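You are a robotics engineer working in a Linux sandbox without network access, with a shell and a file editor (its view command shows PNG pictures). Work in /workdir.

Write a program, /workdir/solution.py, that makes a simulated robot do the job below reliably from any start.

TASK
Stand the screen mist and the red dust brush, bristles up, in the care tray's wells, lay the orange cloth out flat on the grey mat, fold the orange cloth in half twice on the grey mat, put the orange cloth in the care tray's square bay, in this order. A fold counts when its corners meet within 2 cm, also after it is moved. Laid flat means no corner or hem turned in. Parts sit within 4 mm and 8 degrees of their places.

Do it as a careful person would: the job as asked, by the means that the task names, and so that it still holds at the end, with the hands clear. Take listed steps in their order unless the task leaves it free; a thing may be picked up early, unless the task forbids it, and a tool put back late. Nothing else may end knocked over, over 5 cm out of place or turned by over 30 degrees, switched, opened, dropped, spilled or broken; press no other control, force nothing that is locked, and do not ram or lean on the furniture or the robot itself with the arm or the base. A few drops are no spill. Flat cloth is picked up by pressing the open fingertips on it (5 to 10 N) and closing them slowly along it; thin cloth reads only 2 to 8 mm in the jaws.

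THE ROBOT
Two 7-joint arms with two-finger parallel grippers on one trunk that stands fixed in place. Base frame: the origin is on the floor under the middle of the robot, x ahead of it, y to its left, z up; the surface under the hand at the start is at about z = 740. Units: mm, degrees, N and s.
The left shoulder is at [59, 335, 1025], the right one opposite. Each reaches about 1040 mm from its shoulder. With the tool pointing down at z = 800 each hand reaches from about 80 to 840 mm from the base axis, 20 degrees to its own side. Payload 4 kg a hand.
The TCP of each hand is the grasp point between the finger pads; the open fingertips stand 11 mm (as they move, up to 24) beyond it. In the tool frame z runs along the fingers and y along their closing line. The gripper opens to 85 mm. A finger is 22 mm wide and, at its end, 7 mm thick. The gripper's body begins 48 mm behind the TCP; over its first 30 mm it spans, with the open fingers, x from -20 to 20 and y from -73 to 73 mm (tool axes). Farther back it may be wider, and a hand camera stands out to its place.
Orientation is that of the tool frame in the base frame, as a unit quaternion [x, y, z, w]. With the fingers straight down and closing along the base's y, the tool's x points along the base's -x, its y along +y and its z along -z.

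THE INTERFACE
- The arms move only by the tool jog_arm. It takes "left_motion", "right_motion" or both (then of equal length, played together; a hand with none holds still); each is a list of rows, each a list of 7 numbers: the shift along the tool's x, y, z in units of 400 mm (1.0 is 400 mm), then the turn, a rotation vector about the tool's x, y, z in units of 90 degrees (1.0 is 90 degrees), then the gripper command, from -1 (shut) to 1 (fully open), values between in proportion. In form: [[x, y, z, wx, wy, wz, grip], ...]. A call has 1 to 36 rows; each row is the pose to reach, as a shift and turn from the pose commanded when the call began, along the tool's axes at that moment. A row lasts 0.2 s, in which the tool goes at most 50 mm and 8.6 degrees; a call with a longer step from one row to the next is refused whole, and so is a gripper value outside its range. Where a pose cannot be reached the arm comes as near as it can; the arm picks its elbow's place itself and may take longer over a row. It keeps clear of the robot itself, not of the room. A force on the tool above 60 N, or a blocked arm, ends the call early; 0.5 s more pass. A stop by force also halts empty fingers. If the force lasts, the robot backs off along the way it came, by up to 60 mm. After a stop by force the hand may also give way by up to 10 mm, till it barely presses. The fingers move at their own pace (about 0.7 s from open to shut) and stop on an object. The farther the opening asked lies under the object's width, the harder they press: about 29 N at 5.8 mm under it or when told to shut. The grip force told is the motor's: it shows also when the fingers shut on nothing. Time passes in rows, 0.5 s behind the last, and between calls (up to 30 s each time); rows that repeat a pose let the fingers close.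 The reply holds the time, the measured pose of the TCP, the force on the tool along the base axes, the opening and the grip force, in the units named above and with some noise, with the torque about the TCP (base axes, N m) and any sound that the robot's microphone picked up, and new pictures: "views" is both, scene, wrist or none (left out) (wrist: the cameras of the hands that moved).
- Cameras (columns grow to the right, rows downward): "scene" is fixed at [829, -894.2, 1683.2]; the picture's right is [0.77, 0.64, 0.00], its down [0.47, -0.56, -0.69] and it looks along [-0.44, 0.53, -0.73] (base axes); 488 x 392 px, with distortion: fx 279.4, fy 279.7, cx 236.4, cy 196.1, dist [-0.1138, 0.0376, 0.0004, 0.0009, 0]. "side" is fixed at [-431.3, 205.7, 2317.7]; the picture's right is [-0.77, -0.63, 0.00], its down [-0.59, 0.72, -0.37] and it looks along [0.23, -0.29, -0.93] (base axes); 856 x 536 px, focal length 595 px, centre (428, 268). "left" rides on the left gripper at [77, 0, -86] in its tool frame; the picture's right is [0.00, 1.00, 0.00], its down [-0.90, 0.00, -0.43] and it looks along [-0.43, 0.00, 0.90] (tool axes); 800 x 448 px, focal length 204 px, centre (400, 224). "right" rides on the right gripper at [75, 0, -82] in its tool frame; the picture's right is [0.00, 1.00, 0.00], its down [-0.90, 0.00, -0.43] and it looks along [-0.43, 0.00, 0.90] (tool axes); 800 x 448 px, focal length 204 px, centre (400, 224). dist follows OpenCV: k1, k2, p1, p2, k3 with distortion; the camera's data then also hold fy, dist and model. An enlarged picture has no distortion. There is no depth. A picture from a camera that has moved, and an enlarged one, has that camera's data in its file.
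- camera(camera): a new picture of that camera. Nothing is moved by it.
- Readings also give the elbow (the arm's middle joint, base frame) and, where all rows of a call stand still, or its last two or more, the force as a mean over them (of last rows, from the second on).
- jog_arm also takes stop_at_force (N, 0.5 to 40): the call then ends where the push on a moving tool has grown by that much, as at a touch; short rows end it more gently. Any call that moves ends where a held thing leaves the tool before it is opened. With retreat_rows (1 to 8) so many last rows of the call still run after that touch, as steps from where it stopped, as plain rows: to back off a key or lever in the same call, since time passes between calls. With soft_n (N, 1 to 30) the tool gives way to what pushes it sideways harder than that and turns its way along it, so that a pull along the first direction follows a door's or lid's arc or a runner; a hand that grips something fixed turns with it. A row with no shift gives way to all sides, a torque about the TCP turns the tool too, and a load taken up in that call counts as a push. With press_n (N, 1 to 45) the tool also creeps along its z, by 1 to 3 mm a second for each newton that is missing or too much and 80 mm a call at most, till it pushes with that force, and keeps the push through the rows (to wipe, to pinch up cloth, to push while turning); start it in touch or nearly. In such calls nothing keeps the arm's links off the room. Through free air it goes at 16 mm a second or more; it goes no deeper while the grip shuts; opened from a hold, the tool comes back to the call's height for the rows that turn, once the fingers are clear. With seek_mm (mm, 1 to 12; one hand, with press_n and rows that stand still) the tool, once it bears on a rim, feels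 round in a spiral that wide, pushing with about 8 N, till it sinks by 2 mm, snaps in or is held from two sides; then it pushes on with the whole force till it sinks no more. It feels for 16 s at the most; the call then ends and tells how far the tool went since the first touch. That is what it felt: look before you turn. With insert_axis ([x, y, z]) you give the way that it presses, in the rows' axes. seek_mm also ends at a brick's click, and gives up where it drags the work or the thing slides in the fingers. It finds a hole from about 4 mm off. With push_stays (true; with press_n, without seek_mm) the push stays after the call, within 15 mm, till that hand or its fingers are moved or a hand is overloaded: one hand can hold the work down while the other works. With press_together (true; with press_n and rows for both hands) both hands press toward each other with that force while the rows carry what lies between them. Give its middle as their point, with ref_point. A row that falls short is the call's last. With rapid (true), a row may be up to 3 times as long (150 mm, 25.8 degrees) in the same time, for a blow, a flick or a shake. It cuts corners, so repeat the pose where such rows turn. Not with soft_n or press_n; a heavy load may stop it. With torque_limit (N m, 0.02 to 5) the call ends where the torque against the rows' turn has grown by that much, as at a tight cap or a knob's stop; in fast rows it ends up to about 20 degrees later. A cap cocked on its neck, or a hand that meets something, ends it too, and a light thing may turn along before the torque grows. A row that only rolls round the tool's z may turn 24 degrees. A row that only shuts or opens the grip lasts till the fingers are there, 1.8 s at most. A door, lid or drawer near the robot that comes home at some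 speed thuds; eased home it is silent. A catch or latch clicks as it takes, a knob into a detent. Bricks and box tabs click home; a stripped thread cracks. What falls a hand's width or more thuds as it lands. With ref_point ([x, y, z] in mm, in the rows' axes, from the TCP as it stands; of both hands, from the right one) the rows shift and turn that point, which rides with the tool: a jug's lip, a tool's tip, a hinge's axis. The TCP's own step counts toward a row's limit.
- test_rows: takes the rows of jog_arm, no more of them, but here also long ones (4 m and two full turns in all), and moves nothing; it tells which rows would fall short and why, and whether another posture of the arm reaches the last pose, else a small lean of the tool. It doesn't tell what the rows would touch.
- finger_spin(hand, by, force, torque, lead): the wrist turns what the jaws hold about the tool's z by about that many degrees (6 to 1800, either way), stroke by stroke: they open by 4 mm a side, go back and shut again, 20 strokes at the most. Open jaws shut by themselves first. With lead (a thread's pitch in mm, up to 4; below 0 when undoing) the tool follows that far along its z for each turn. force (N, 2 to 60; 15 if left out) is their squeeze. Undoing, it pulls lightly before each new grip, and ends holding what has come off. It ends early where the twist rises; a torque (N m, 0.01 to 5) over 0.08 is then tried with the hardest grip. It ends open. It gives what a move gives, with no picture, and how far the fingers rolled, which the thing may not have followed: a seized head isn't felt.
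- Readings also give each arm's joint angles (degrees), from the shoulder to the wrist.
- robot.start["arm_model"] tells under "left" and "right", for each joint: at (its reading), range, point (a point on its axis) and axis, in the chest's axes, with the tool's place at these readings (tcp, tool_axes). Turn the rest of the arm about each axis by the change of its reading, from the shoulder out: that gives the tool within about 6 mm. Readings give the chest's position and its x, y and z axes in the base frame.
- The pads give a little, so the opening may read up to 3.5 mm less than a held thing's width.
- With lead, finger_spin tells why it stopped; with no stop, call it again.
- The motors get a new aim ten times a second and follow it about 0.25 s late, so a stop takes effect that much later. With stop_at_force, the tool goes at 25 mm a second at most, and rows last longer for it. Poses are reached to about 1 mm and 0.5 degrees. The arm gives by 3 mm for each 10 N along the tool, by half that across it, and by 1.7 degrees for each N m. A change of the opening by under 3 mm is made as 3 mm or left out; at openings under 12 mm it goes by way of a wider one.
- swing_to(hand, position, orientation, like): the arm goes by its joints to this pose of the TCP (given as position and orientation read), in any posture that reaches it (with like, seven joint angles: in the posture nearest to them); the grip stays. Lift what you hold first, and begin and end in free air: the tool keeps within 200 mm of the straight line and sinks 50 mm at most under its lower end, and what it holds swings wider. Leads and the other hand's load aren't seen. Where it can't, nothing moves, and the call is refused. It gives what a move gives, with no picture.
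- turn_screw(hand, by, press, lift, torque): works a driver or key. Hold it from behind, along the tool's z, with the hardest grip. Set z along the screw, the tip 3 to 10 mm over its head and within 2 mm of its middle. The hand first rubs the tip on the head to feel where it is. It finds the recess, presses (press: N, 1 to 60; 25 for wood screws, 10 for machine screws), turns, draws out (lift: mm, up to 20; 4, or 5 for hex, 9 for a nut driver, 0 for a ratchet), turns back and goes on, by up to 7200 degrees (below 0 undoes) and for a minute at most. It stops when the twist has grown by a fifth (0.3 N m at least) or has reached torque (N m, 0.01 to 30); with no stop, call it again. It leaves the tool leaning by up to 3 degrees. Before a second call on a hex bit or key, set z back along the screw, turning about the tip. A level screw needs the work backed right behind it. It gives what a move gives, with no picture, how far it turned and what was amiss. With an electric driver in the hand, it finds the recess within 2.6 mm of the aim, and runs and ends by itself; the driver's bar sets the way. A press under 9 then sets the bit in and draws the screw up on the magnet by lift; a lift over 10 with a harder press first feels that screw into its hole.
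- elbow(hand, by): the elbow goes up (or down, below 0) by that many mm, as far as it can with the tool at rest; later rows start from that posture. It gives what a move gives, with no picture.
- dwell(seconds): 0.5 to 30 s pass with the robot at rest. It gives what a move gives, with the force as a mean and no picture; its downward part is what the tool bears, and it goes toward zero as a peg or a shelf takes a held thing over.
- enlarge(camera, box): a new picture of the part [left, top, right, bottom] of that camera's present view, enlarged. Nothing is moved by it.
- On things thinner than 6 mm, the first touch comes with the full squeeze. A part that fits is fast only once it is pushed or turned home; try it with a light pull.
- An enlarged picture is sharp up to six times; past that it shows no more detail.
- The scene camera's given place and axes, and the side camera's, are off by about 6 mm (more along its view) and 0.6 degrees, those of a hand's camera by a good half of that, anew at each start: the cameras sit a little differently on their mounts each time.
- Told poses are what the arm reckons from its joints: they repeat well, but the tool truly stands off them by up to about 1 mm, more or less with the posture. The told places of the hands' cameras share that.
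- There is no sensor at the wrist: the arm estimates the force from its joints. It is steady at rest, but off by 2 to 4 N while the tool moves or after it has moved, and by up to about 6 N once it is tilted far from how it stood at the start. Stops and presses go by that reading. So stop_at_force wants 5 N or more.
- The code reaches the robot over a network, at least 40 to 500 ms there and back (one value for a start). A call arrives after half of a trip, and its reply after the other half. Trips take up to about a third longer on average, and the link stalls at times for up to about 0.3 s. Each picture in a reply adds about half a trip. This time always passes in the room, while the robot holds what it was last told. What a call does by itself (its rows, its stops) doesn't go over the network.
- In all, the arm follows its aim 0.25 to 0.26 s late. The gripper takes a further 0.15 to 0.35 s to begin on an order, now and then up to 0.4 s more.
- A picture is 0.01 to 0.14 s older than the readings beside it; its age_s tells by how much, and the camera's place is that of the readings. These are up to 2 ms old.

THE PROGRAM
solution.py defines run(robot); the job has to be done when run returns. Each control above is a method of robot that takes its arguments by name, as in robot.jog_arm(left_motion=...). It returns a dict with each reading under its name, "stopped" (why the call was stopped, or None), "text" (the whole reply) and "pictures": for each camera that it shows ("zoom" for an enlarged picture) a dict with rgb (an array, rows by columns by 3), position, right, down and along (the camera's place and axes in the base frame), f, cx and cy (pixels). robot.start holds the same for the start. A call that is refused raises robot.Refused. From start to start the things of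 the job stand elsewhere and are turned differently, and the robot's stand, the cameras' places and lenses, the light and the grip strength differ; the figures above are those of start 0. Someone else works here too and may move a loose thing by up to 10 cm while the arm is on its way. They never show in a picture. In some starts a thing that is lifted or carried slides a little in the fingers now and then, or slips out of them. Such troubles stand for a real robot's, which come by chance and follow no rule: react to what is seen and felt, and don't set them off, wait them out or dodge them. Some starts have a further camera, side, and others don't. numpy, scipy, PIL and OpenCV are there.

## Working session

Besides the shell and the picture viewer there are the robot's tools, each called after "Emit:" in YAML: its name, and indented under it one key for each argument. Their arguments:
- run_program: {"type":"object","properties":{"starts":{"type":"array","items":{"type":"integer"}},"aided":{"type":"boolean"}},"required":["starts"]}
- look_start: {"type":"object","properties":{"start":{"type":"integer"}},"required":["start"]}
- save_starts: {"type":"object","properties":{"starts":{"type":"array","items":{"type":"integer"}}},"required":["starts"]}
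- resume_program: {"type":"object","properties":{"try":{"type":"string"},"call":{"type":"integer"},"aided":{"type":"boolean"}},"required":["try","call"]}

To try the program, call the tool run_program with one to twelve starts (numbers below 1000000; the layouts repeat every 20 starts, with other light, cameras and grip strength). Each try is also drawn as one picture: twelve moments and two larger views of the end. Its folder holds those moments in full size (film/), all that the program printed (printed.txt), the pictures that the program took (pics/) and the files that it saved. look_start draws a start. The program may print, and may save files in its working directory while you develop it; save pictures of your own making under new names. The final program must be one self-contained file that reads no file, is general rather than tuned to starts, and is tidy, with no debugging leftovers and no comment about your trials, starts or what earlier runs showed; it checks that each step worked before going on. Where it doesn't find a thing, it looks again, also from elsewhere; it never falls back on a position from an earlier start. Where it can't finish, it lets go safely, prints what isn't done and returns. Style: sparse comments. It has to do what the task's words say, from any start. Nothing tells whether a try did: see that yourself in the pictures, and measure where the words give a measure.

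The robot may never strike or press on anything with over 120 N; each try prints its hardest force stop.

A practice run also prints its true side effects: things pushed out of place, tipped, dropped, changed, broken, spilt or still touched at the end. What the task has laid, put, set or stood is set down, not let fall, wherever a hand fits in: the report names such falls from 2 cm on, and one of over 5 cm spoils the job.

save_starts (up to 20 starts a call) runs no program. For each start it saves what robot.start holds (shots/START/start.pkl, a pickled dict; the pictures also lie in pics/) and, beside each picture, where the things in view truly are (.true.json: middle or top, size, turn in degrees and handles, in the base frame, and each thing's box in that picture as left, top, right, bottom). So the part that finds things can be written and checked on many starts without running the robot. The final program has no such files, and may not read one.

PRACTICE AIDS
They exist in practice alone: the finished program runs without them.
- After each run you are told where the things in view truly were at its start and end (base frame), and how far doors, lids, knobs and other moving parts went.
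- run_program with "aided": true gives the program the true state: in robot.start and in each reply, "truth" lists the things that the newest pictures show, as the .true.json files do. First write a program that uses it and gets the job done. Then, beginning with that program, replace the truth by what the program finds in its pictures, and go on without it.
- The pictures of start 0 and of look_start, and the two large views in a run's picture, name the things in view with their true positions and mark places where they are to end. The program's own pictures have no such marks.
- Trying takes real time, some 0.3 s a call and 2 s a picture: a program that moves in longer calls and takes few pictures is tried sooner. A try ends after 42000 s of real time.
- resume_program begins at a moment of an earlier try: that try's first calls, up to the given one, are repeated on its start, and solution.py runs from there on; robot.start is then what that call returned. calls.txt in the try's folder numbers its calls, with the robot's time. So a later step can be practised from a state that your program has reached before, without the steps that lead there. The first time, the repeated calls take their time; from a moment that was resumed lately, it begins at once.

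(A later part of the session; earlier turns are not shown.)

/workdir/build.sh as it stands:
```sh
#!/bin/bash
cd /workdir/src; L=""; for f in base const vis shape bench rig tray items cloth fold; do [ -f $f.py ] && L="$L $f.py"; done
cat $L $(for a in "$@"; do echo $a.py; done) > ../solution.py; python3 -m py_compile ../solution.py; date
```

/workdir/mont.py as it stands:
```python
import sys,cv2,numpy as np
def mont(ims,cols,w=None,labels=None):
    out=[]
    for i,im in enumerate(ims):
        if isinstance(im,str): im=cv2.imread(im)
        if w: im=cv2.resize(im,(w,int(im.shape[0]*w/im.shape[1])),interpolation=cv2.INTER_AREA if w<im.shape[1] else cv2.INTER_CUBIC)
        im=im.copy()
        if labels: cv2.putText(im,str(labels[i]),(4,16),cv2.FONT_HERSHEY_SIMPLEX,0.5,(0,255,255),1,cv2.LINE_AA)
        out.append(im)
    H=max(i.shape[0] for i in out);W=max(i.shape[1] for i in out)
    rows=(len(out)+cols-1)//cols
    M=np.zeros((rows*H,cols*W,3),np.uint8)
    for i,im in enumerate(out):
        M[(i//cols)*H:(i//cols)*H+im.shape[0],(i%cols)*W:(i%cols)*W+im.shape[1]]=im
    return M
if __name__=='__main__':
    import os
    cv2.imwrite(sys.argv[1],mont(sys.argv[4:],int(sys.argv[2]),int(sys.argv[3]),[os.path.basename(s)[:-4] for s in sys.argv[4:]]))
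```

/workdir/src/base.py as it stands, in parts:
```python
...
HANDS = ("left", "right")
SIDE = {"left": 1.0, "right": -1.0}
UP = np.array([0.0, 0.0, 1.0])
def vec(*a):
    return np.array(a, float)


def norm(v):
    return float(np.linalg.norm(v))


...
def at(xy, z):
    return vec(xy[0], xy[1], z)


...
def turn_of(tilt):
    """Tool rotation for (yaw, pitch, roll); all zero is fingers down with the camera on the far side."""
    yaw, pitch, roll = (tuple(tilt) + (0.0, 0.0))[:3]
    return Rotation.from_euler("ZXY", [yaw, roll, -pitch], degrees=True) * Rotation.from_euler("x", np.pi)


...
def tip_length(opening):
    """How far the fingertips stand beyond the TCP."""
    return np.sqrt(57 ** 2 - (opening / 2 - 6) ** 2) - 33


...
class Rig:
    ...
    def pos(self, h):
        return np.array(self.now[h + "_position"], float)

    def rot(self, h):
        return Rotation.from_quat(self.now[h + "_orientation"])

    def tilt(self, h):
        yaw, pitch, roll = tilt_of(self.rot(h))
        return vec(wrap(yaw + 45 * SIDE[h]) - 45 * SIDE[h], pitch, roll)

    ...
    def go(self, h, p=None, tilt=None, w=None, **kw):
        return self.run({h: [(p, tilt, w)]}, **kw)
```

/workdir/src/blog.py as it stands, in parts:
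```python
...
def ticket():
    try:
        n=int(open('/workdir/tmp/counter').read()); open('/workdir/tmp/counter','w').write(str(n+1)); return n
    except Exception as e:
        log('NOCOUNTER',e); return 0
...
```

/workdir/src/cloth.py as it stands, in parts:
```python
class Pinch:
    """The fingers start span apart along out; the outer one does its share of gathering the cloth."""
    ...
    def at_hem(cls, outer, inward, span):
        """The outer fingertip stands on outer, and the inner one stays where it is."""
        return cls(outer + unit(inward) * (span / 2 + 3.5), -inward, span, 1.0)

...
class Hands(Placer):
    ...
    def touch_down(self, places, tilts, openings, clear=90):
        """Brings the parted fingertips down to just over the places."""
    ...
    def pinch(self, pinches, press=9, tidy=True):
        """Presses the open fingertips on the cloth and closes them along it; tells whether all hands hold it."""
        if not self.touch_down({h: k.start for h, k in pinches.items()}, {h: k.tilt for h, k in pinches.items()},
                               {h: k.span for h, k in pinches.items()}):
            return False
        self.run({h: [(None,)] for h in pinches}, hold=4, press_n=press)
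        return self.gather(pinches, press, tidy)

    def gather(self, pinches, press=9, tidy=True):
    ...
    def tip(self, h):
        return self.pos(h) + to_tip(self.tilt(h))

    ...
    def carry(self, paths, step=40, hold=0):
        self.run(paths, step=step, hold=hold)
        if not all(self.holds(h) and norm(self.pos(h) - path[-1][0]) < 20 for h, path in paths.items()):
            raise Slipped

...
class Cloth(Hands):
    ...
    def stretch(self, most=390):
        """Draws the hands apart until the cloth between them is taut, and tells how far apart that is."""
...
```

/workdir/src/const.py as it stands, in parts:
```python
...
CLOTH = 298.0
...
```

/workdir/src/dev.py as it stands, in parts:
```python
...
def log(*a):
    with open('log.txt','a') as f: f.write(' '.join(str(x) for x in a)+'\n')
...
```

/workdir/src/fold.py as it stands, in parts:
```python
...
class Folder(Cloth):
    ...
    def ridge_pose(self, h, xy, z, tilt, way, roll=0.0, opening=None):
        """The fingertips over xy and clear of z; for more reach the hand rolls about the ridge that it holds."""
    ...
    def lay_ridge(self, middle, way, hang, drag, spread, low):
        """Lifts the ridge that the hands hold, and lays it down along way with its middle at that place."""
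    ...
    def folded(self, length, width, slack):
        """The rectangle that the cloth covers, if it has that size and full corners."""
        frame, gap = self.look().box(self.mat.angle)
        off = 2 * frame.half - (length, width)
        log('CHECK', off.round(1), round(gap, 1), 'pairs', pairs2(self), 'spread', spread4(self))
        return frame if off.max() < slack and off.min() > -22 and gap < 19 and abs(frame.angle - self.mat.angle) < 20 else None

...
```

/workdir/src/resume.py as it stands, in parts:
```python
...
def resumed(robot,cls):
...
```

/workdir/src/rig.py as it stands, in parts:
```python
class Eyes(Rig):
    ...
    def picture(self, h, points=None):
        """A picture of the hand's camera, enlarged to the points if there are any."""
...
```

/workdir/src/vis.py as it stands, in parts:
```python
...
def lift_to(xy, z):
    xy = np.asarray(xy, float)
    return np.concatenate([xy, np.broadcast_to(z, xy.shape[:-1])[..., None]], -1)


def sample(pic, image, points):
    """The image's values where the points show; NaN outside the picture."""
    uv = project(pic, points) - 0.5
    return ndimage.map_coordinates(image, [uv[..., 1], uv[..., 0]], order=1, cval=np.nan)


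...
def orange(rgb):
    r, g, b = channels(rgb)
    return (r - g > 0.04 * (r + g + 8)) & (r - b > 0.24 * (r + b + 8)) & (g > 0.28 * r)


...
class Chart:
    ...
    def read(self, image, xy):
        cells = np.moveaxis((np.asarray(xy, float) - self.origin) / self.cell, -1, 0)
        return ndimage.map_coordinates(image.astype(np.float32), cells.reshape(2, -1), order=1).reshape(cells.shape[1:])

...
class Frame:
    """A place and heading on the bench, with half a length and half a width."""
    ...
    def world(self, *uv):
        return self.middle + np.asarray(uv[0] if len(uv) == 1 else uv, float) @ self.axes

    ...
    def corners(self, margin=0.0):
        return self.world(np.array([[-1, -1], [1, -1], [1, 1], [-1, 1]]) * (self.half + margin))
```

```bash
cd /workdir; ls -ld --time-style=full-iso runs/03[6-9]* runs/04[0-2]* | awk '{print $7,$9}'; cat > src/exp25.py <<'EOF'

def run(robot):
    g=resumed(robot,Folder); n=ticket(); log('TICKET',n)
    span,gap=[(50,6),(38,5)][n]
    strip=Frame((517.5,8),1.3,(149.8,74)) if '61' in g.name else g.folded(CLOTH,CLOTH/2,9)
    along,across=strip.axes; A=at(across,0)
    edge=strip.world(0,-strip.half[1])
    kl=Pinch(strip.world(0,strip.half[1]-5),along,46,tilt=vec(strip.angle+90,-22,0))
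    kr=Pinch.at_hem(edge-across*gap,across,span); kr.tilt=vec(strip.angle,0,0)
    P={'left':kl,'right':kr}
    g.run({h:[(at(k.start+across*SIDE[h]*50,g.z+170),k.tilt)] for h,k in P.items()})
    ok=g.pinch(P,press=10); g.picture('right'); g.picture('left')
    if not ok: return
    g.stretch(norm(g.tip('left')-g.tip('right'))+30)
    tips={h:(g.pos(h)+g.rot(h).apply([0,0,tip_length(0)]))[:2] for h in HANDS}
    way=-g.mat.axes[0]; hang=strip.half[0]-23; more={'left':0,'right':15}; drag=60; low=13
    middle=g.mat.world(np.clip(520-g.mat.middle[0],-130,0),0)
    half=g.mat.axes[1]*(norm(tips['left']-tips['right'])-2)/2
    ends={h:middle+half*SIDE[h]+g.mat.axes[1]*20 for h in HANDS}
    def pose(h,back,height,opening=None):
        share=np.clip(height/hang,0,1)
        return g.ridge_pose(h,ends[h]-way*(back-more[h]*(1-share)),g.z+height+more[h]*share,P[h].tilt,way,0,opening)
    g.carry({h:[g.ridge_pose(h,tips[h],g.z+hang+5+more[h],P[h].tilt,way)] for h in HANDS},step=20)
    g.carry({h:[pose(h,hang+35+drag,hang+28)] for h in HANDS},step=25,hold=1)
    g.picture('right'); g.picture('left')
    course=[(hang+25+drag,hang+3),(hang-20+0.7*drag,hang-32),(50+0.6*drag,48),(20,13+low),(0,low)]
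    g.carry({h:[pose(h,*c) for c in course] for h in HANDS},step=20)
    g.picture('right')
    pr=g.pos('right')
    g.run({'left':[pose('left',-w/2,low,w) for w in range(10,51,10)]+[pose('left',-25-on,low+up,50) for on,up in((0,0),(15,20),(25,55))],
           'right':[(pr-A*w/2,None,w) for w in range(10,51,10)]+[(pr-A*25+UP*up,None,50) for up in(0,20,55)]},step=12)
    g.grips={}
    g.folded(CLOTH/2,CLOTH/2,11)
EOF
echo 0 > tmp/counter; ./build.sh dev resume blog exp25 guard
```

```text
20:40:38.626975227 runs/036_start6
20:55:35.394934955 runs/037_start6
21:01:03.058920239 runs/038_start6
21:06:22.562905891 runs/039_start6
21:10:37.014894464 runs/040_start6
21:20:28.594867897 runs/041_start6
21:24:53.986855978 runs/042_start6
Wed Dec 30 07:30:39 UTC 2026
```

Emit:
resume_program:
  try: "052_start61"
  call: 131
  aided: true

```text
start 61: the program ran to its end; ended at 297 s after 19 calls; force stops 0; side effects: none; picture: runs/056_start61/film.png
truly, at the start (base frame, mm): screen mist middle [346.0, 287.0, 785.0], turned -65.0 degrees; red dust brush middle [365.0, 223.0, 768.0], turned 102.0 degrees; orange cloth middle [401.0, -263.0, 764.0], its own corners [[405.0, -269.0, 740.0], [388.0, -363.0, 741.0], [408.0, -234.0, 778.0], [436.0, -170.0, 741.0]], 23% lying open; grey mat top [518.0, 5.0, 740.0], turned -90.0 degrees; care tray's square bay top [507.0, 315.0, 744.0], turned -90.0 degrees; care tray middle [538.0, 315.0, 755.0], turned -90.0 degrees; white charging lead middle [617.0, -360.0, 742.0]
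truly, at the end (base frame, mm): screen mist middle [637.0, 373.0, 789.0], turned -65.0 degrees; red dust brush middle [637.0, 256.0, 772.0], turned 102.0 degrees; orange cloth middle [570.0, 30.0, 752.0], its own corners [[641.0, -62.0, 741.0], [520.0, -84.0, 741.0], [658.0, 40.0, 741.0], [646.0, 23.0, 757.0]], 32% lying open; grey mat top [518.0, 5.0, 740.0], turned -90.0 degrees; care tray's square bay top [507.0, 315.0, 744.0], turned -90.0 degrees; care tray middle [538.0, 315.0, 755.0], turned -90.0 degrees; white charging lead middle [617.0, -360.0, 742.0]
```

```bash
cd /workdir; R=$(ls runs | tail -1); echo $R; cut -c1-230 runs/$R/log.txt | tail -n +3; python3 kv.py 3 640 "$R/k*.pkl"
```

```text
056_start61
TICKET 0
#1 266.6s/37 jog_ run | l [514,126,912] [92,-22,0] w50.3 F[1,1,1] | r [519,-94,912] [1,0,0] w50.0 F[0,2,0] C[[667,-62,742],[370,-67,745],[367,-64,741],[666,-62,741]] 0.51
   PINCH left start [516, 77] out 1 span 46 share 0.5 tilt [91, -22, 0]
   PINCH right start [519, -43] out -88 span 50 share 1.0 tilt [1, 0, 0]
#2 267.9s/40 jog_ touch_down<pinch | l [516,74,815] [91,-22,0] w46.2 F[0,0,1] | r [519,-44,812] [1,0,0] w50.0 F[0,1,0] C[[667,-62,742],[370,-67,745],[367,-64,741],[666,-62,741]] 0.51
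#3 269.2s/45 jog_ touch_down<pinch | l [516,75,769] [91,-22,0] w46.2 F[-2,-1,1] | r [519,-44,765] [1,0,0] w50.0 F[0,1,0] C[[667,-62,742],[370,-67,745],[367,-64,741],[666,-62,741]] 0.51
#4 270.9s/66 jog_ pinch | l [517,74,765] [91,-22,0] w46.6 F[-4,2,10] T-0.35 r-0.1 | r [519,-41,761] [1,0,1] w50.7 F[-2,1,9] T0.01 r0.6 C[[667,-62,742],[370,-67,745],[367,-64,741],[666,-62,741]] 0.51
#5 274.5s/131 jog_ gather<pinch | l [516,72,767] [91,-22,0] w1.9 F[-2,-2,10] T-0.07 r-0.1 | r [520,-22,766] [1,0,0] w4.8 F[-1,-3,10] T-0.20 r-0.0 C[[660,-44,743],[401,-66,744],[408,-67,741],[661,-44,743]] 0.43
#6 276.3s/156 jog_ gather<pinch | l [516,73,782] [91,-22,0] w1.9 F[0,-2,0] | r [518,-18,779] [1,0,0] w1.9 F[-1,2,0] C[[657,-45,743],[402,-66,744],[408,-67,741],[662,-44,743]] 0.43
>> pinch True
#7 Nones/160 came run C[[657,-45,743],[402,-66,744],[408,-67,741],[662,-44,743]] 0.43
#8 Nones/167 came run C[[657,-45,743],[402,-66,744],[408,-67,741],[662,-44,743]] 0.43
#9 279.0s/202 jog_ stretch | l [516,78,782] [91,-22,0] w1.9 F[-1,-3,1] | r [518,-24,780] [1,0,0] w1.9 F[-1,3,1] C[[657,-45,743],[402,-65,746],[408,-66,741],[662,-44,742]] 0.43 STOP stopped in row 6 (right hand): the force on the t
>> stretch 102.93
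#10 281.2s/235 jog_ carry | l [516,78,900] [91,-22,0] w1.9 F[-1,-4,-1] | r [519,-24,911] [1,0,0] w1.9 F[0,3,-2] C[[597,-68,798],[483,-80,809],[455,-17,742],[604,14,744]] 0.21
#11 284.0s/271 jog_ carry | l [739,79,920] [91,-22,0] w1.9 F[0,-3,0] | r [735,-21,935] [1,12,0] w1.9 F[1,3,0] C[[792,-73,828],[708,-77,826],[667,54,741],[697,32,741]] 0.19
#12 Nones/274 came run C[[816,-71,833],[718,-74,825],[667,54,741],[697,32,741]] 0.2
#13 Nones/279 came run C[[797,-74,829],[710,-75,825],[667,54,741],[697,32,741]] 0.19
#14 288.8s/333 jog_ carry | l [516,77,781] [91,-22,0] w1.9 F[-1,-3,3] | r [504,-22,780] [1,0,0] w1.9 F[1,3,1] C[[640,-64,741],[520,-84,741],[659,41,741],[649,23,757]] 0.31
#15 Nones/336 came run C[[640,-64,741],[520,-84,741],[659,41,741],[649,23,757]] 0.31
#16 292.5s/360 jog_ run | l [468,78,833] [91,-22,0] w50.3 F[0,-1,-1] | r [504,-48,835] [2,0,0] w49.6 F[1,0,-1] C[[641,-62,741],[520,-84,741],[658,40,741],[646,23,757]] 0.32
#17 296.0s/366 jog_ look<_lk | l [428,143,1061] [0,8,0] w85.1 F[-1,-1,-2] | r [430,-186,1061] [0,8,0] w85.1 F[0,1,1] C[[641,-62,741],[520,-84,741],[658,40,741],[646,23,757]] 0.32
#18 Nones/367 enla look<_lk C[[641,-62,741],[520,-84,741],[658,40,741],[646,23,757]] 0.32
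#19 Nones/368 enla look<_lk C[[641,-62,741],[520,-84,741],[658,40,741],[646,23,757]] 0.32
OPEN 29/32 box [38, 6] 9 [111.8, 84.1] gap 70.3 fill 0.688
CHECK [74.7 19.2] 70.3 pairs [122, 26] spread 185
```

View /workdir/tmp/a.png

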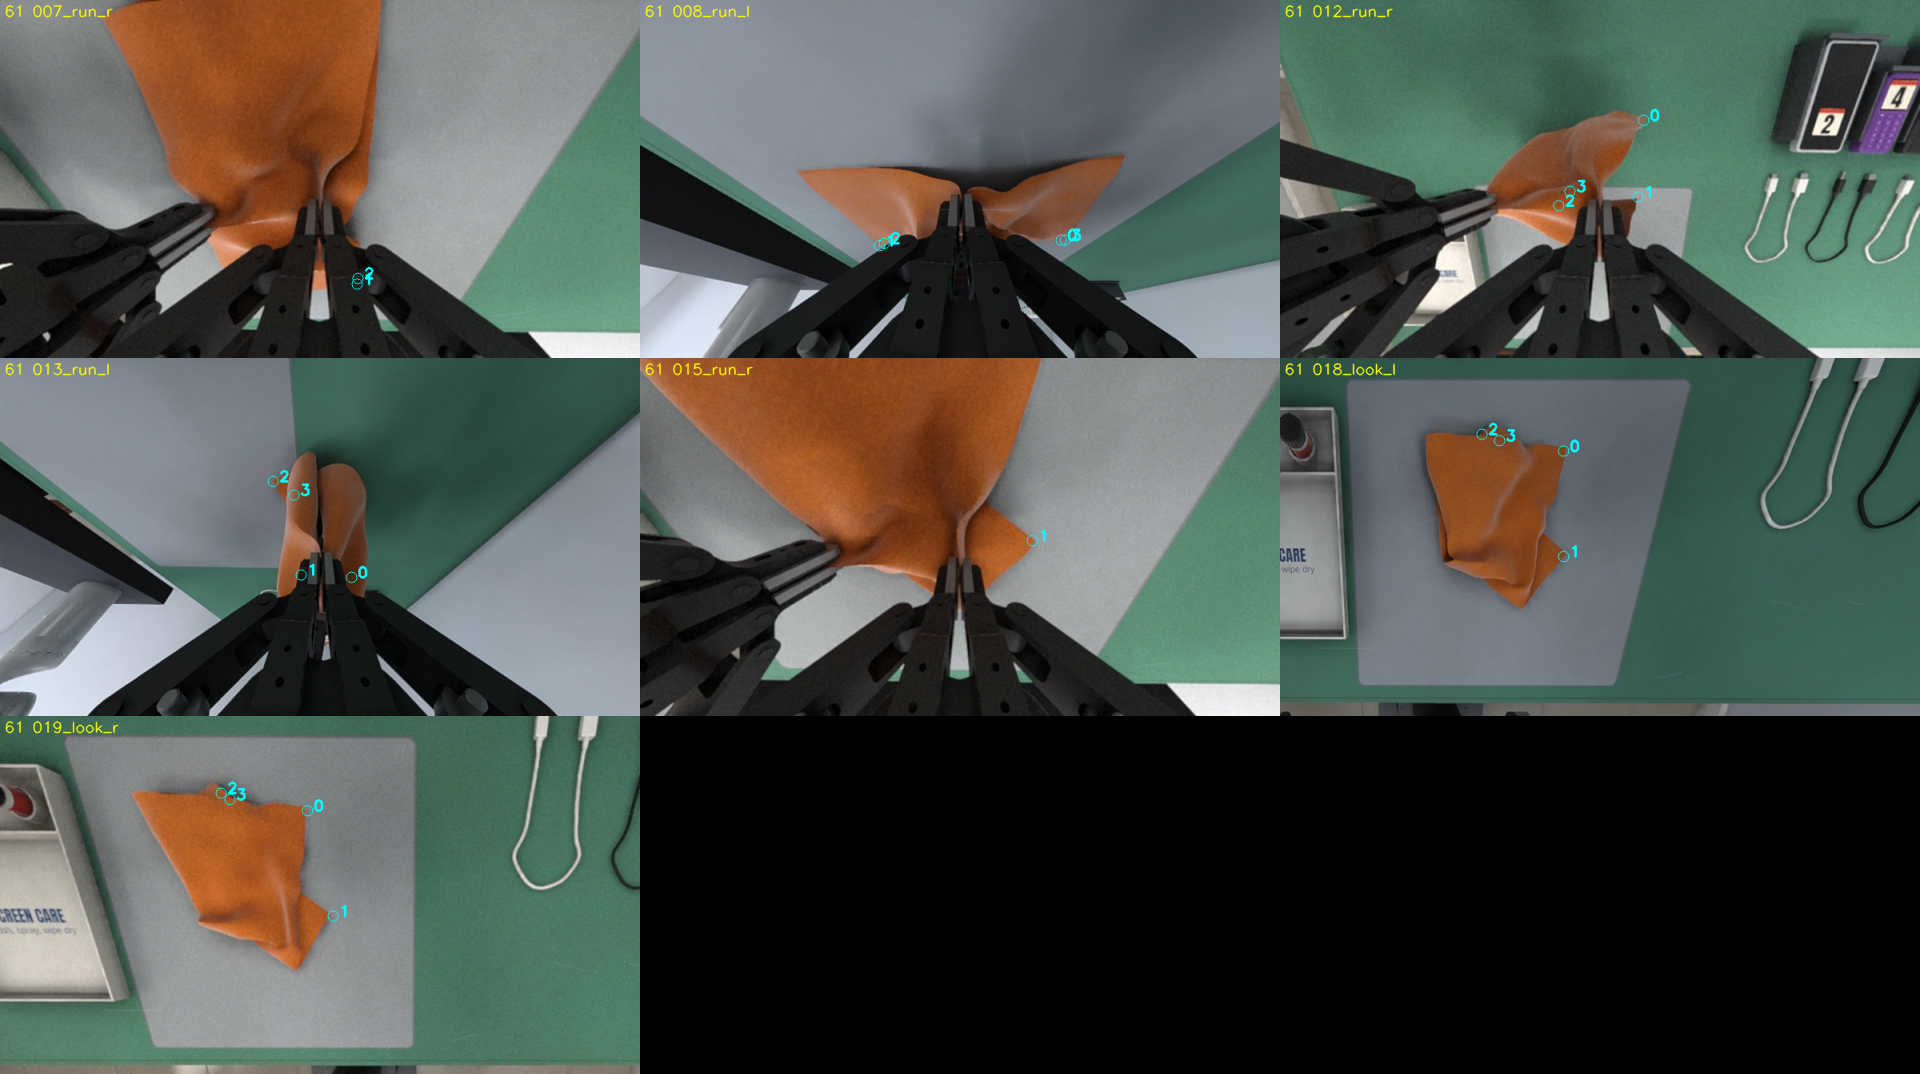

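```bash
cd /workdir; cat > src/exp26.py <<'EOF'

def tips(g,h,r=42):
    p=g.tip(h); c=Frame(p[:2],0,(r,r*0.8)).corners()
    g.picture(h,np.vstack([lift_to(c,g.z),lift_to(c,p[2]+10)]))
def hem(g,edge,along,across):
    pic=g.picture('right',lift_to(Frame(edge,0,(50,30)).corners(),g.z))
    s=np.arange(-25,25,0.5); out=[]
    for u in(-36,-10,0,10,36):
        v=sample(pic,orange(pic['rgb'])*1.0,lift_to(edge+along*u+s[:,None]*across,g.z+1))
        out.append(float(s[np.argmax(v>0.5)]))
    log('HEM',out); return np.median(out)
def run(robot):
    g=resumed(robot,Folder); n=ticket(); log('TICKET',n)
    slide,depth,flat,pitch=[(13,5,2,-22),(16,7,2,-22),(13,5,0,-22)][n]
    strip=Frame((517.5,8),1.3,(149.8,74)) if '61' in g.name else g.folded(CLOTH,CLOTH/2,9)
    along,across=strip.axes; A=at(across,0)
    edge=strip.world(0,-strip.half[1]); span=46
    t0=vec(strip.angle-90,flat,0); t1=vec(strip.angle-90,pitch,0)
    def heel(t): return turn_of(t).apply([11,0,tip_length(span)])
    def where(): return (((g.pos('right')+heel(g.tilt('right')))[:2]-edge)@across).round(1)
    kl=Pinch(strip.world(0,strip.half[1]-5),along,span,tilt=vec(strip.angle+90,-14,0))
    g.run({'left':[(at(kl.start+across*150,g.z+200),kl.tilt,span)],'right':[(at(edge-across*20,g.z+120),t0,span),(at(edge-across*(slide-depth),g.z+20)-heel(t0),t0)]},hold=1)
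    edge=edge+across*hem(g,edge,along,across)
    g.go('right',at(edge-across*(slide-depth),g.z+4)-heel(t0),t0,step=12)
    g.run({'right':[(None,)]*5+[(g.pos('right')+A*(slide+1.5),)]},step=3,press_n=6,hold=1)
    tips(g,'right'); log('heel',where())
    g.run({'right':[(g.pos('right')+heel(t0)-heel(t1),t1)]},turn=4,hold=1,press_n=8)
    tips(g,'right'); log('heel',where())
    kr=Pinch(edge+across*depth,along,span,tilt=t1); P={'left':kl,'right':kr}
    g.touch_down({'left':kl.start},{'left':kl.tilt},{'left':span})
    g.run({h:[(None,)] for h in P},hold=4,press_n=9); log('heel',where())
    ok=g.gather(P,tidy=False); tips(g,'right')
    if not ok: return
    g.stretch(norm(g.tip('left')-g.tip('right'))+16)
    g.carry({h:[(g.pos(h)+UP*35-A*SIDE[h],)] for h in HANDS},step=15)
    g.picture('right')
    middle=g.mat.world(np.clip(520-g.mat.middle[0],-130,0),0)
    g.lay_ridge(middle,-g.mat.axes[0],strip.half[0]-span/2,85,0,13)
    g.folded(CLOTH/2,CLOTH/2,11)
EOF
echo 0 > tmp/counter; ./build.sh dev resume blog exp26 guard
```

```text
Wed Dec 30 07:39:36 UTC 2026
```

Emit:
resume_program:
  try: "052_start61"
  call: 131
  aided: true

```text
start 61: the program ran to its end; ended at 310 s after 23 calls; force stops 0; side effects: none; picture: runs/057_start61/film.png
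truly, at the start (base frame, mm): screen mist middle [346.0, 287.0, 785.0], turned -65.0 degrees; red dust brush middle [365.0, 223.0, 768.0], turned 102.0 degrees; orange cloth middle [401.0, -263.0, 764.0], its own corners [[405.0, -269.0, 740.0], [388.0, -363.0, 741.0], [408.0, -234.0, 778.0], [436.0, -170.0, 741.0]], 23% lying open; grey mat top [518.0, 5.0, 740.0], turned -90.0 degrees; care tray's square bay top [507.0, 315.0, 744.0], turned -90.0 degrees; care tray middle [538.0, 315.0, 755.0], turned -90.0 degrees; white charging lead middle [617.0, -360.0, 742.0]
truly, at the end (base frame, mm): screen mist middle [637.0, 373.0, 789.0], turned -65.0 degrees; red dust brush middle [637.0, 256.0, 772.0], turned 102.0 degrees; orange cloth middle [571.0, 7.0, 746.0], its own corners [[640.0, -52.0, 745.0], [626.0, -74.0, 741.0], [637.0, -76.0, 742.0], [645.0, -53.0, 745.0]], 25% lying open; grey mat top [518.0, 5.0, 740.0], turned -90.0 degrees; care tray's square bay top [507.0, 315.0, 744.0], turned -90.0 degrees; care tray middle [538.0, 315.0, 755.0], turned -90.0 degrees; white charging lead middle [617.0, -360.0, 742.0]
```

```bash
cd /workdir; R=$(ls runs | tail -1); echo $R; cut -c1-230 runs/$R/log.txt | tail -n +3; python3 kv.py 3 640 "$R/k*_r.pkl"
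```

```text
057_start61
TICKET 0
#1 267.2s/26 jog_ run | l [512,226,942] [92,-14,0] w46.2 F[0,1,1] | r [518,-63,782] [-89,2,0] w45.5 F[0,2,0] C[[667,-62,742],[370,-67,745],[367,-64,741],[666,-62,741]] 0.51
#2 Nones/27 enla hem C[[667,-62,742],[370,-67,745],[367,-64,741],[666,-62,741]] 0.51
HEM [0.5, 0.5, 0.0, 0.0, -0.5]
#3 268.6s/31 jog_ run | r [520,-62,766] [-89,2,0] w45.5 F[-1,1,0] C[[667,-62,742],[370,-67,745],[367,-64,741],[666,-62,741]] 0.51
#4 271.6s/55 jog_ run | r [521,-49,764] [-89,2,0] w45.9 F[0,-2,8] T0.00 r0.1 C[[664,-62,742],[373,-65,745],[367,-64,741],[666,-62,741]] 0.51
#5 Nones/59 enla tips C[[664,-62,742],[373,-65,745],[367,-64,741],[666,-62,741]] 0.51
heel 5.2
#6 274.2s/81 jog_ run | r [521,-57,764] [-89,-22,0] w45.9 F[-2,-1,9] T-0.12 r0.1 C[[663,-62,742],[373,-65,745],[367,-64,741],[666,-62,741]] 0.51
#7 Nones/84 enla tips C[[663,-62,742],[373,-65,745],[367,-64,741],[666,-62,741]] 0.51
heel 6.6
#8 276.4s/100 jog_ touch_down | l [516,71,814] [91,-14,0] w46.2 F[-1,-2,1] C[[663,-62,742],[373,-65,745],[367,-64,741],[666,-62,741]] 0.51
#9 277.7s/111 jog_ touch_down | l [516,71,769] [91,-14,0] w46.2 F[0,0,2] C[[663,-62,742],[373,-65,745],[367,-64,741],[666,-62,741]] 0.51
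#10 279.6s/126 jog_ run | l [518,70,764] [91,-14,0] w46.6 F[-1,2,8] T-0.08 r-0.1 | r [521,-57,764] [-89,-22,0] w46.2 F[-1,-2,9] T-0.19 r0.1 C[[663,-62,742],[373,-65,745],[367,-64,741],[666,-62,741]] 0.51
heel 6.6
#11 287.9s/227 jog_ gather | l [521,68,768] [91,-14,-1] w1.5 F[2,-2,10] T-0.13 r-0.7 | r [519,-56,767] [-89,-22,0] w5.5 F[-4,0,11] T0.12 r0.1 C[[646,-52,750],[392,-62,744],[386,-63,741],[647,-58,744]] 0.43
#12 289.7s/252 jog_ gather | l [517,70,782] [91,-14,0] w1.5 F[0,0,0] | r [519,-58,781] [-89,-22,0] w2.2 F[-1,2,0] C[[643,-48,747],[393,-63,744],[389,-64,741],[647,-55,744]] 0.42
#13 Nones/256 enla tips C[[643,-48,747],[393,-63,744],[389,-64,741],[647,-55,744]] 0.42
#14 291.8s/280 jog_ stretch | l [517,72,782] [91,-14,0] w1.5 F[-1,-3,0] | r [519,-59,781] [-88,-22,0] w2.2 F[-1,3,0] C[[639,-50,746],[393,-63,744],[389,-64,741],[647,-55,744]] 0.42 STOP stopped in row 5 (left hand): the force on t
>> stretch 137.64
#15 293.1s/296 jog_ carry | l [518,72,817] [91,-14,0] w1.5 F[-2,-1,-1] | r [520,-59,816] [-89,-22,0] w2.2 F[-1,2,0] C[[627,-49,744],[408,-70,743],[404,-71,741],[634,-53,744]] 0.39
#16 Nones/299 came run C[[627,-49,744],[408,-70,743],[404,-71,741],[634,-53,744]] 0.39
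#17 295.1s/318 jog_ carry<lay_ridge | l [517,71,898] [91,-14,0] w1.5 F[-1,0,0] | r [519,-58,899] [-89,-22,0] w2.2 F[1,1,-1] C[[556,-42,754],[503,-73,751],[507,-79,743],[558,-47,748]] 0.15
#18 298.1s/348 jog_ carry<lay_down | l [761,68,923] [91,-14,-9] w1.5 F[-1,-3,1] | r [763,-63,923] [-89,-22,6] w2.2 F[0,2,1] C[[809,-42,780],[735,-74,776],[740,-81,768],[787,-49,768]] 0.13
#19 302.4s/404 jog_ carry<lay_down | l [517,67,780] [91,-14,0] w1.5 F[2,-4,2] | r [517,-62,780] [-90,-22,0] w2.2 F[0,2,2] C[[640,-55,746],[626,-74,741],[637,-78,742],[646,-55,746]] 0.23
#20 305.7s/429 jog_ lay_down<lay_ridge | l [468,67,831] [91,-14,0] w50.3 F[0,-1,-1] | r [469,-63,833] [-89,-22,0] w50.0 F[0,0,-1] C[[640,-52,745],[626,-74,741],[637,-76,742],[645,-53,745]] 0.25
#21 309.2s/439 jog_ look<_lk | l [427,143,1061] [0,8,0] w85.1 F[-1,0,0] | r [429,-188,1060] [0,8,0] w84.7 F[2,1,0] C[[640,-52,745],[626,-74,741],[637,-76,742],[645,-53,745]] 0.25
#22 Nones/440 enla look<_lk C[[640,-52,745],[626,-74,741],[637,-76,742],[645,-53,745]] 0.25
#23 Nones/442 enla look<_lk C[[640,-52,745],[626,-74,741],[637,-76,742],[645,-53,745]] 0.25
OPEN 23/25 box [55, 4] -1 [74.5, 81.2] gap 22.0 fill 0.851
CHECK [-0.  13.5] 22.0 pairs [5, 11] spread 28
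```

View /workdir/tmp/a.png

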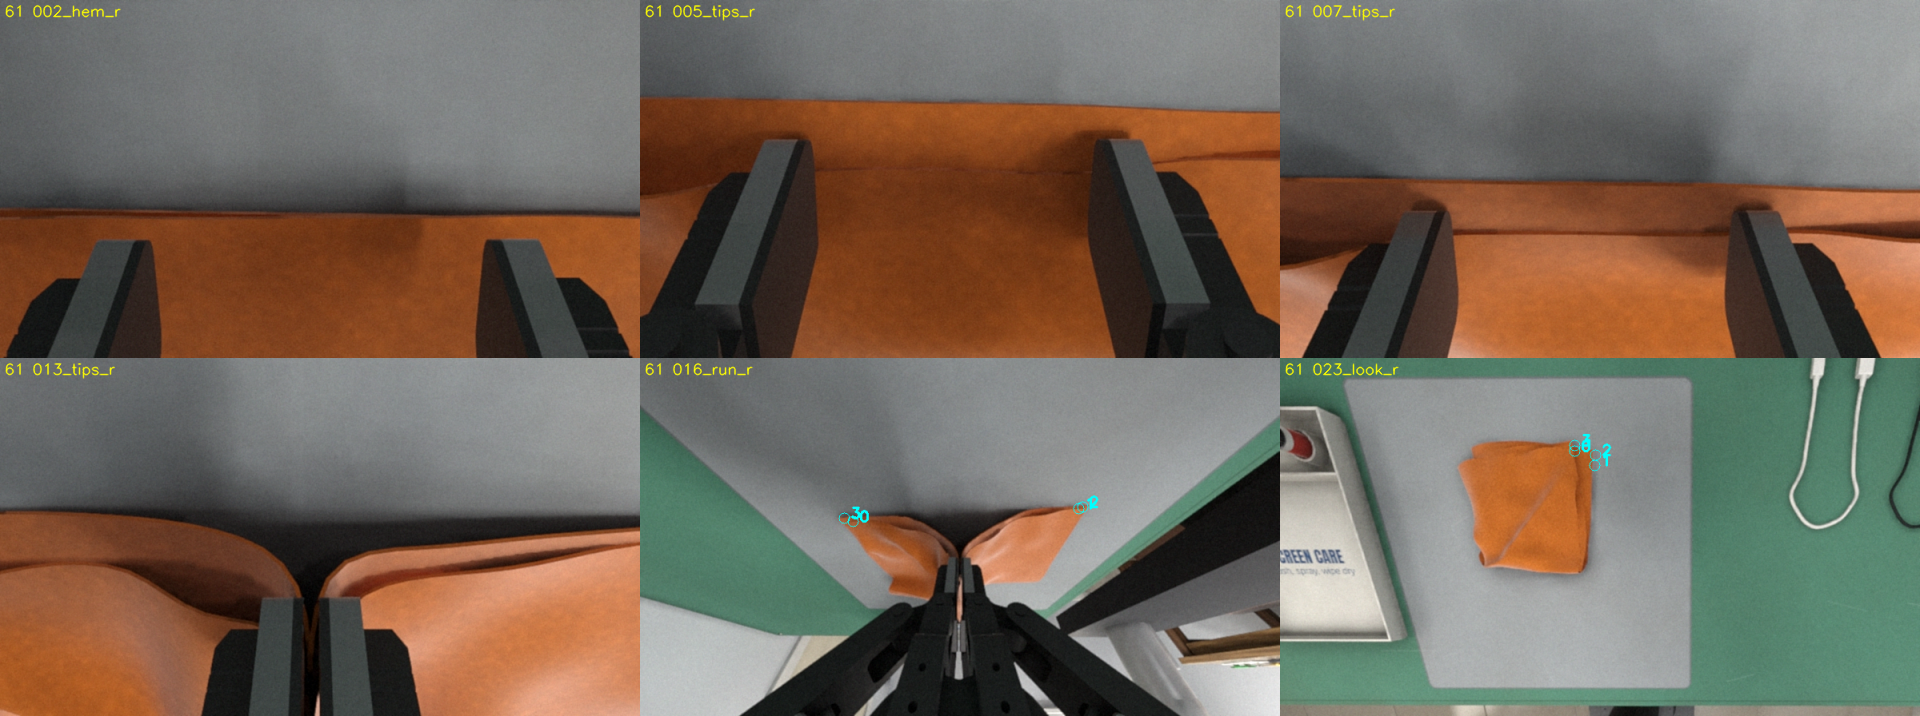

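```bash
cd /workdir; python3 - <<'EOF'
s=open('src/exp26.py').read()
a=s.index("    ok=g.gather(P,tidy=False)"); b=s.index("    g.stretch(")
s=s[:a]+'''    tips(g,'left')
    for ws in([40,34,28],[22,17]):
        g.run({h:[(None,None,w) for w in ws] for h in P},hold=1,press_n=8); tips(g,'left')
    tips(g,'right')
    g.run({h:[(g.pos(h)+UP*2.5,),(None,None,0)] for h in P},hold=3); tips(g,'left'); tips(g,'right')
    g.grips=dict(P)
    g.run({h:[(g.pos(h)+UP*20,)] for h in P},step=10,hold=1); tips(g,'left')
'''+s[b:]
s=s.replace("    tips(g,'right'); log('heel',where())\n","    log('heel',where())\n").replace("strip.half[0]-span/2,85","strip.half[0]-15,85")
open('src/exp27.py','w').write(s)
EOF
echo 0 > tmp/counter; ./build.sh dev resume blog exp27 guard
```

```text
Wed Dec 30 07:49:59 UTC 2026
```

Emit:
resume_program:
  try: "052_start61"
  call: 131
  aided: true

```text
start 61: the program ran to its end; ended at 310 s after 29 calls; force stops 0; side effects: none; picture: runs/058_start61/film.png
truly, at the start (base frame, mm): screen mist middle [346.0, 287.0, 785.0], turned -65.0 degrees; red dust brush middle [365.0, 223.0, 768.0], turned 102.0 degrees; orange cloth middle [401.0, -263.0, 764.0], its own corners [[405.0, -269.0, 740.0], [388.0, -363.0, 741.0], [408.0, -234.0, 778.0], [436.0, -170.0, 741.0]], 23% lying open; grey mat top [518.0, 5.0, 740.0], turned -90.0 degrees; care tray's square bay top [507.0, 315.0, 744.0], turned -90.0 degrees; care tray middle [538.0, 315.0, 755.0], turned -90.0 degrees; white charging lead middle [617.0, -360.0, 742.0]
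truly, at the end (base frame, mm): screen mist middle [637.0, 373.0, 789.0], turned -65.0 degrees; red dust brush middle [637.0, 256.0, 772.0], turned 102.0 degrees; orange cloth middle [571.0, -2.0, 749.0], its own corners [[629.0, -48.0, 747.0], [629.0, -65.0, 741.0], [638.0, -83.0, 741.0], [644.0, -70.0, 745.0]], 26% lying open; grey mat top [518.0, 5.0, 740.0], turned -90.0 degrees; care tray's square bay top [507.0, 315.0, 744.0], turned -90.0 degrees; care tray middle [538.0, 315.0, 755.0], turned -90.0 degrees; white charging lead middle [617.0, -360.0, 742.0]
```

```bash
cd /workdir; R=$(ls runs | tail -1); echo $R; cut -c1-230 runs/$R/log.txt | tail -n +12 | grep -v enla; python3 kv.py 3 600 "$R/k*tips*.pkl" "$R/k*look_r.pkl" "$R/k*run_r.pkl"
```

```text
058_start61
#6 275.5s/91 jog_ touch_down | l [516,72,815] [91,-14,0] w46.2 F[0,-2,1] C[[664,-62,742],[374,-65,745],[368,-64,741],[666,-62,741]] 0.51
#7 276.8s/102 jog_ touch_down | l [516,72,769] [91,-14,0] w46.2 F[-1,-1,2] C[[664,-62,742],[374,-65,745],[368,-64,741],[666,-62,741]] 0.51
#8 278.6s/115 jog_ run | l [516,70,764] [91,-14,0] w46.6 F[-3,1,9] T-0.42 r0.0 | r [521,-58,764] [-89,-22,0] w45.9 F[-1,0,8] T0.17 r0.0 C[[664,-62,742],[374,-65,745],[368,-64,741],[666,-62,741]] 0.51
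heel 6.1
#10 281.6s/140 jog_ run | l [516,70,767] [91,-14,0] w26.6 F[-2,0,8] T-0.27 r-0.3 | r [521,-58,766] [-89,-22,0] w25.9 F[0,0,8] T-0.05 r-0.0 C[[656,-60,744],[382,-64,744],[377,-65,741],[658,-62,744]] 0.47
#12 283.8s/162 jog_ run | l [518,70,767] [92,-14,0] w15.9 F[-2,-1,8] T-0.19 r-0.3 | r [521,-58,767] [-89,-22,0] w15.9 F[0,0,10] T-0.09 r0.0 C[[651,-61,744],[387,-63,744],[382,-64,741],[653,-63,744]] 0.47
#15 287.0s/194 jog_ run | l [518,70,768] [91,-14,0] w1.5 F[2,0,4] | r [520,-59,767] [-89,-22,0] w3.7 F[-1,0,5] C[[644,-60,746],[393,-67,744],[388,-67,741],[646,-63,744]] 0.44
#18 289.0s/214 jog_ run | l [516,70,785] [91,-14,0] w1.5 F[-1,0,1] | r [519,-58,784] [-88,-22,0] w3.3 F[-2,0,1] C[[632,-61,745],[396,-69,745],[391,-70,741],[645,-61,744]] 0.42
#20 291.1s/234 jog_ stretch | l [516,74,786] [91,-14,0] w1.5 F[0,-2,1] | r [519,-62,785] [-88,-22,0] w3.3 F[-1,2,1] C[[622,-64,746],[396,-71,745],[391,-71,741],[645,-61,744]] 0.43 STOP stopped in row 5 (right hand): the force on t
>> stretch 141.73
#21 292.4s/246 jog_ carry | l [516,73,820] [91,-14,0] w1.5 F[0,-1,-2] | r [519,-61,820] [-88,-22,0] w3.3 F[0,1,0] C[[607,-67,746],[414,-80,744],[410,-81,741],[629,-64,744]] 0.39
#22 Nones/248 came run C[[607,-67,746],[414,-80,743],[410,-81,741],[629,-64,744]] 0.39
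#23 294.6s/269 jog_ carry<lay_ridge | l [516,73,906] [92,-14,0] w1.5 F[1,-1,0] | r [519,-61,907] [-89,-22,0] w3.3 F[0,1,0] C[[549,-49,759],[496,-74,764],[502,-74,754],[520,-66,753]] 0.1
#24 297.7s/298 jog_ carry<lay_down | l [769,70,930] [90,-14,-9] w1.5 F[-1,-2,1] | r [769,-65,931] [-90,-22,9] w3.3 F[0,2,-1] C[[797,-53,782],[742,-80,790],[751,-82,780],[773,-70,778]] 0.1
#25 302.1s/346 jog_ carry<lay_down | l [517,71,781] [90,-14,0] w1.5 F[3,-3,2] | r [518,-64,780] [-90,-22,0] w3.3 F[1,4,1] C[[630,-45,747],[630,-64,741],[640,-82,741],[647,-70,745]] 0.23
#26 305.4s/372 jog_ lay_down<lay_ridge | l [467,69,832] [90,-14,0] w50.3 F[0,0,0] | r [468,-64,832] [-90,-22,0] w49.6 F[-1,0,0] C[[629,-48,747],[629,-65,741],[638,-83,741],[644,-70,745]] 0.26
#27 309.1s/381 jog_ look<_lk | l [429,144,1061] [0,8,0] w85.1 F[-1,-1,-1] | r [429,-187,1061] [0,8,0] w85.1 F[0,3,-1] C[[629,-48,747],[629,-65,741],[638,-83,741],[644,-70,745]] 0.26
OPEN 23/26 box [53, -10] -6 [82.0, 68.7] gap 17.9 fill 0.915
CHECK [ 15.1 -11.6] 17.9 pairs [18, 14] spread 36
```

View /workdir/tmp/a.png

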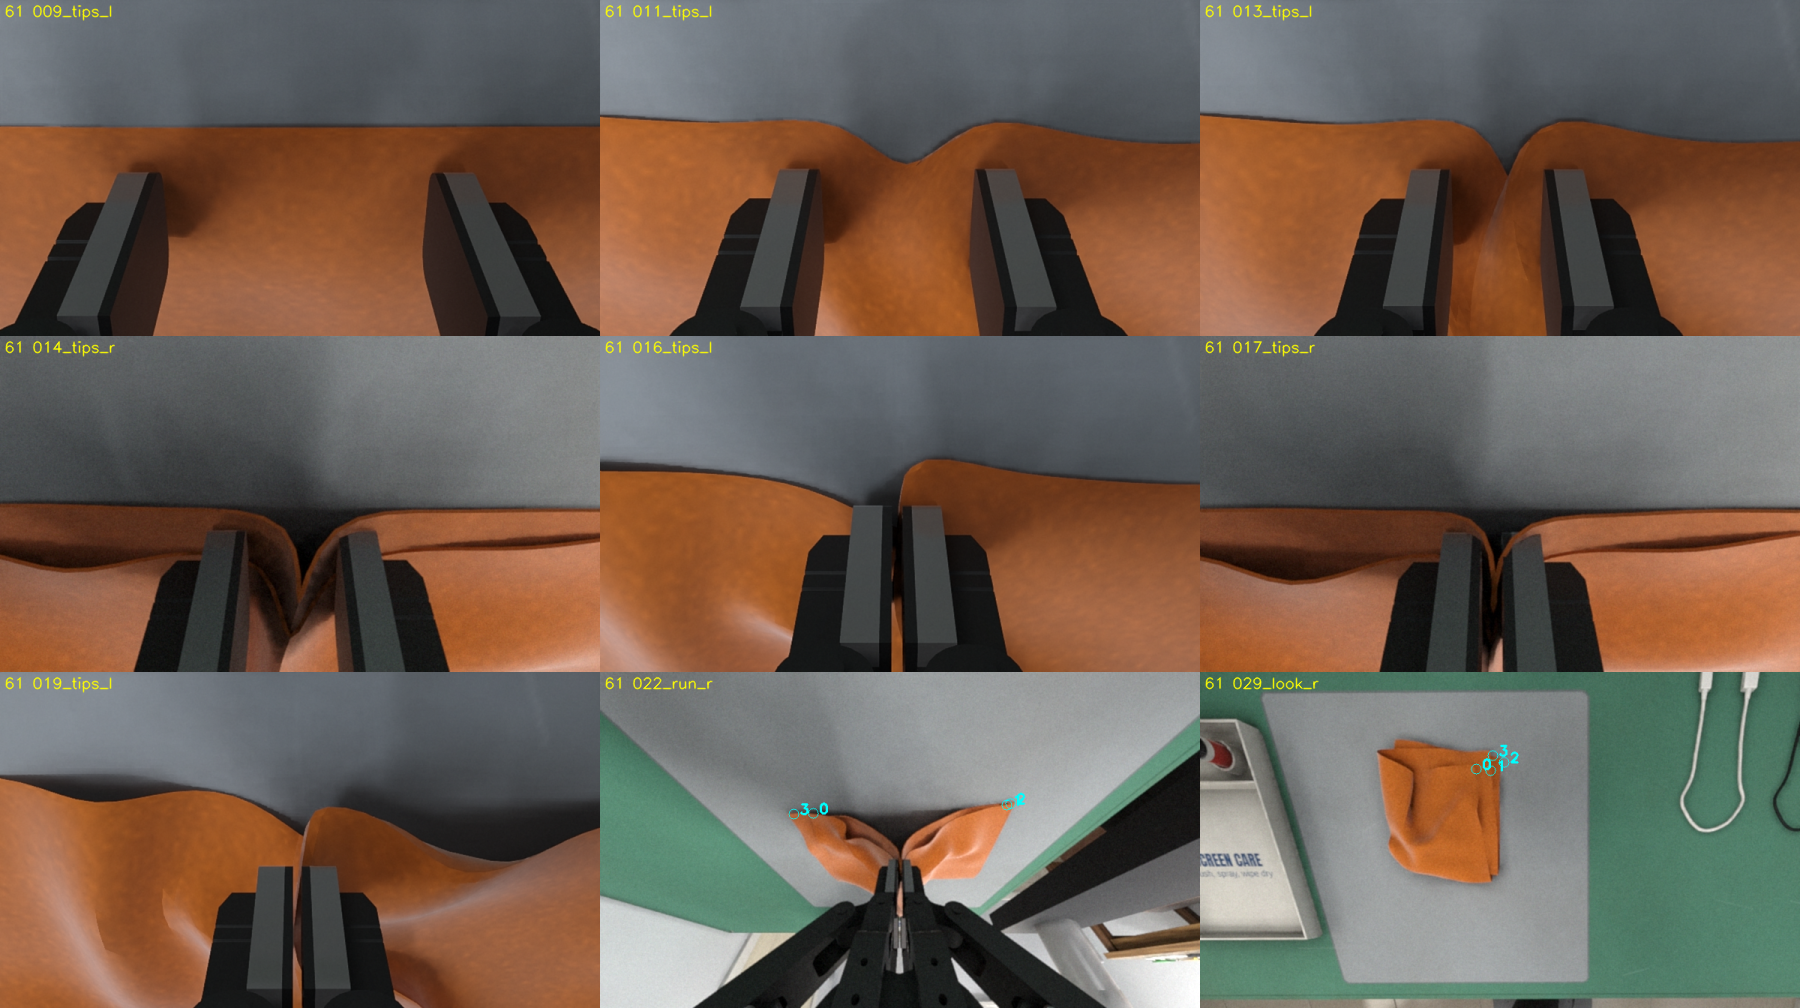

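```bash
cd /workdir; cat > src/exp28.py <<'EOF'

def tips(g,h,r=42):
    p=g.tip(h); c=Frame(p[:2],0,(r,r*0.8)).corners()
    g.picture(h,np.vstack([lift_to(c,g.z),lift_to(c,p[2]+10)]))
def hem(g,h,edge,along,inward):
    pic=g.picture(h,lift_to(Frame(edge,0,(50,30)).corners(),g.z))
    s=np.arange(-25,25,0.5); out=[]
    for u in(-36,-10,0,10,36):
        v=sample(pic,orange(pic['rgb'])*1.0,lift_to(edge+along*u+s[:,None]*inward,g.z+1))
        out.append(float(s[np.argmax(v>0.5)]))
    log('HEM',h,out); return edge+inward*np.median(out)
def run(robot):
    g=resumed(robot,Folder); n=ticket(); log('TICKET',n)
    slide,depth,ld,lp,press,ease=[(12,4,-4,-14,7,0),(12,4,-4,-14,7,1),(12,4,-8,-5,7,0)][n]
    strip=Frame((517.5,8),1.3,(149.8,74)) if '61' in g.name else g.folded(CLOTH,CLOTH/2,9)
    along,across=strip.axes; A=at(across,0)
    edge=strip.world(0,-strip.half[1]); crease=strip.world(0,strip.half[1]); span=46
    t0=vec(strip.angle-90,2,0); t1=vec(strip.angle-90,-22,0); tl=vec(strip.angle+90,lp,0)
    def heel(t): return turn_of(t).apply([11,0,tip_length(span)])
    def where(h,e): return (((g.pos(h)+heel(g.tilt(h)))[:2]-e)@across*-SIDE[h]).round(1)
    g.run({'left':[(at(crease+across*150,g.z+200),tl,span)],'right':[(at(edge-across*20,g.z+120),t0,span),(at(edge-across*(slide-depth),g.z+20)-heel(t0),t0)]},hold=1)
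    edge=hem(g,'right',edge,along,across)
    g.go('right',at(edge-across*(slide-depth),g.z+4)-heel(t0),t0,step=12)
    g.run({'right':[(None,)]*5+[(g.pos('right')+A*(slide+1.5),)]},step=3,press_n=6,hold=1)
    g.run({'right':[(g.pos('right')+heel(t0)-heel(t1),t1)]},turn=4,hold=1,press_n=8)
    g.run({'left':[(at(crease+across*20,g.z+80)-heel(tl),),(at(crease,g.z+20)-heel(tl),)]},hold=1)
    crease=hem(g,'left',crease,along,-across)
    P={'left':Pinch(crease-across*ld,along,span,tilt=tl),'right':Pinch(edge+across*depth,along,span,tilt=t1)}
    g.go('left',at(P['left'].start,g.z+4)-heel(tl),step=12)
    g.run({h:[(None,)] for h in P},hold=4,press_n=press); log('heel',where('left',crease),where('right',edge))
    tips(g,'left')
    g.run({h:[(None,None,w) for w in (40,34,28,22,17)] for h in P},hold=1,press_n=press); tips(g,'left'); tips(g,'right')
    if ease: g.run({h:[(g.pos(h)+UP*4,),(None,None,0)] for h in P},hold=3)
    else: g.run({h:[(None,None,w) for w in (11,5,0)] for h in P},hold=2,press_n=press)
    g.grips=dict(P)
    g.run({h:[(g.pos(h)+UP*20,)] for h in P},step=10,hold=1); tips(g,'left'); tips(g,'right')
    g.stretch(norm(g.tip('left')-g.tip('right'))+16)
    g.carry({h:[(g.pos(h)+UP*35-A*SIDE[h],)] for h in HANDS},step=15)
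    g.picture('right'); g.picture('left')
    middle=g.mat.world(np.clip(520-g.mat.middle[0],-130,0),0)
    g.lay_ridge(middle,-g.mat.axes[0],strip.half[0]-20,85,0,13)
    g.folded(CLOTH/2,CLOTH/2,11)
EOF
echo 0 > tmp/counter; ./build.sh dev resume blog exp28 guard; cat > show.sh <<'EOF'
cd /workdir; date; R=$(ls runs | tail -1); echo $R; cut -c1-230 runs/$R/log.txt | tail -n +${1:-3} | grep -vE 'enla|came'; python3 kv.py ${2:-3} ${3:-560} "$R/k*tips*.pkl" "$R/k*look_r.pkl" "$R/k*run_?.pkl" "$R/k*bay_?.pkl"
EOF
chmod +x show.sh
```

```text
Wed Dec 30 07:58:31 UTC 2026
```

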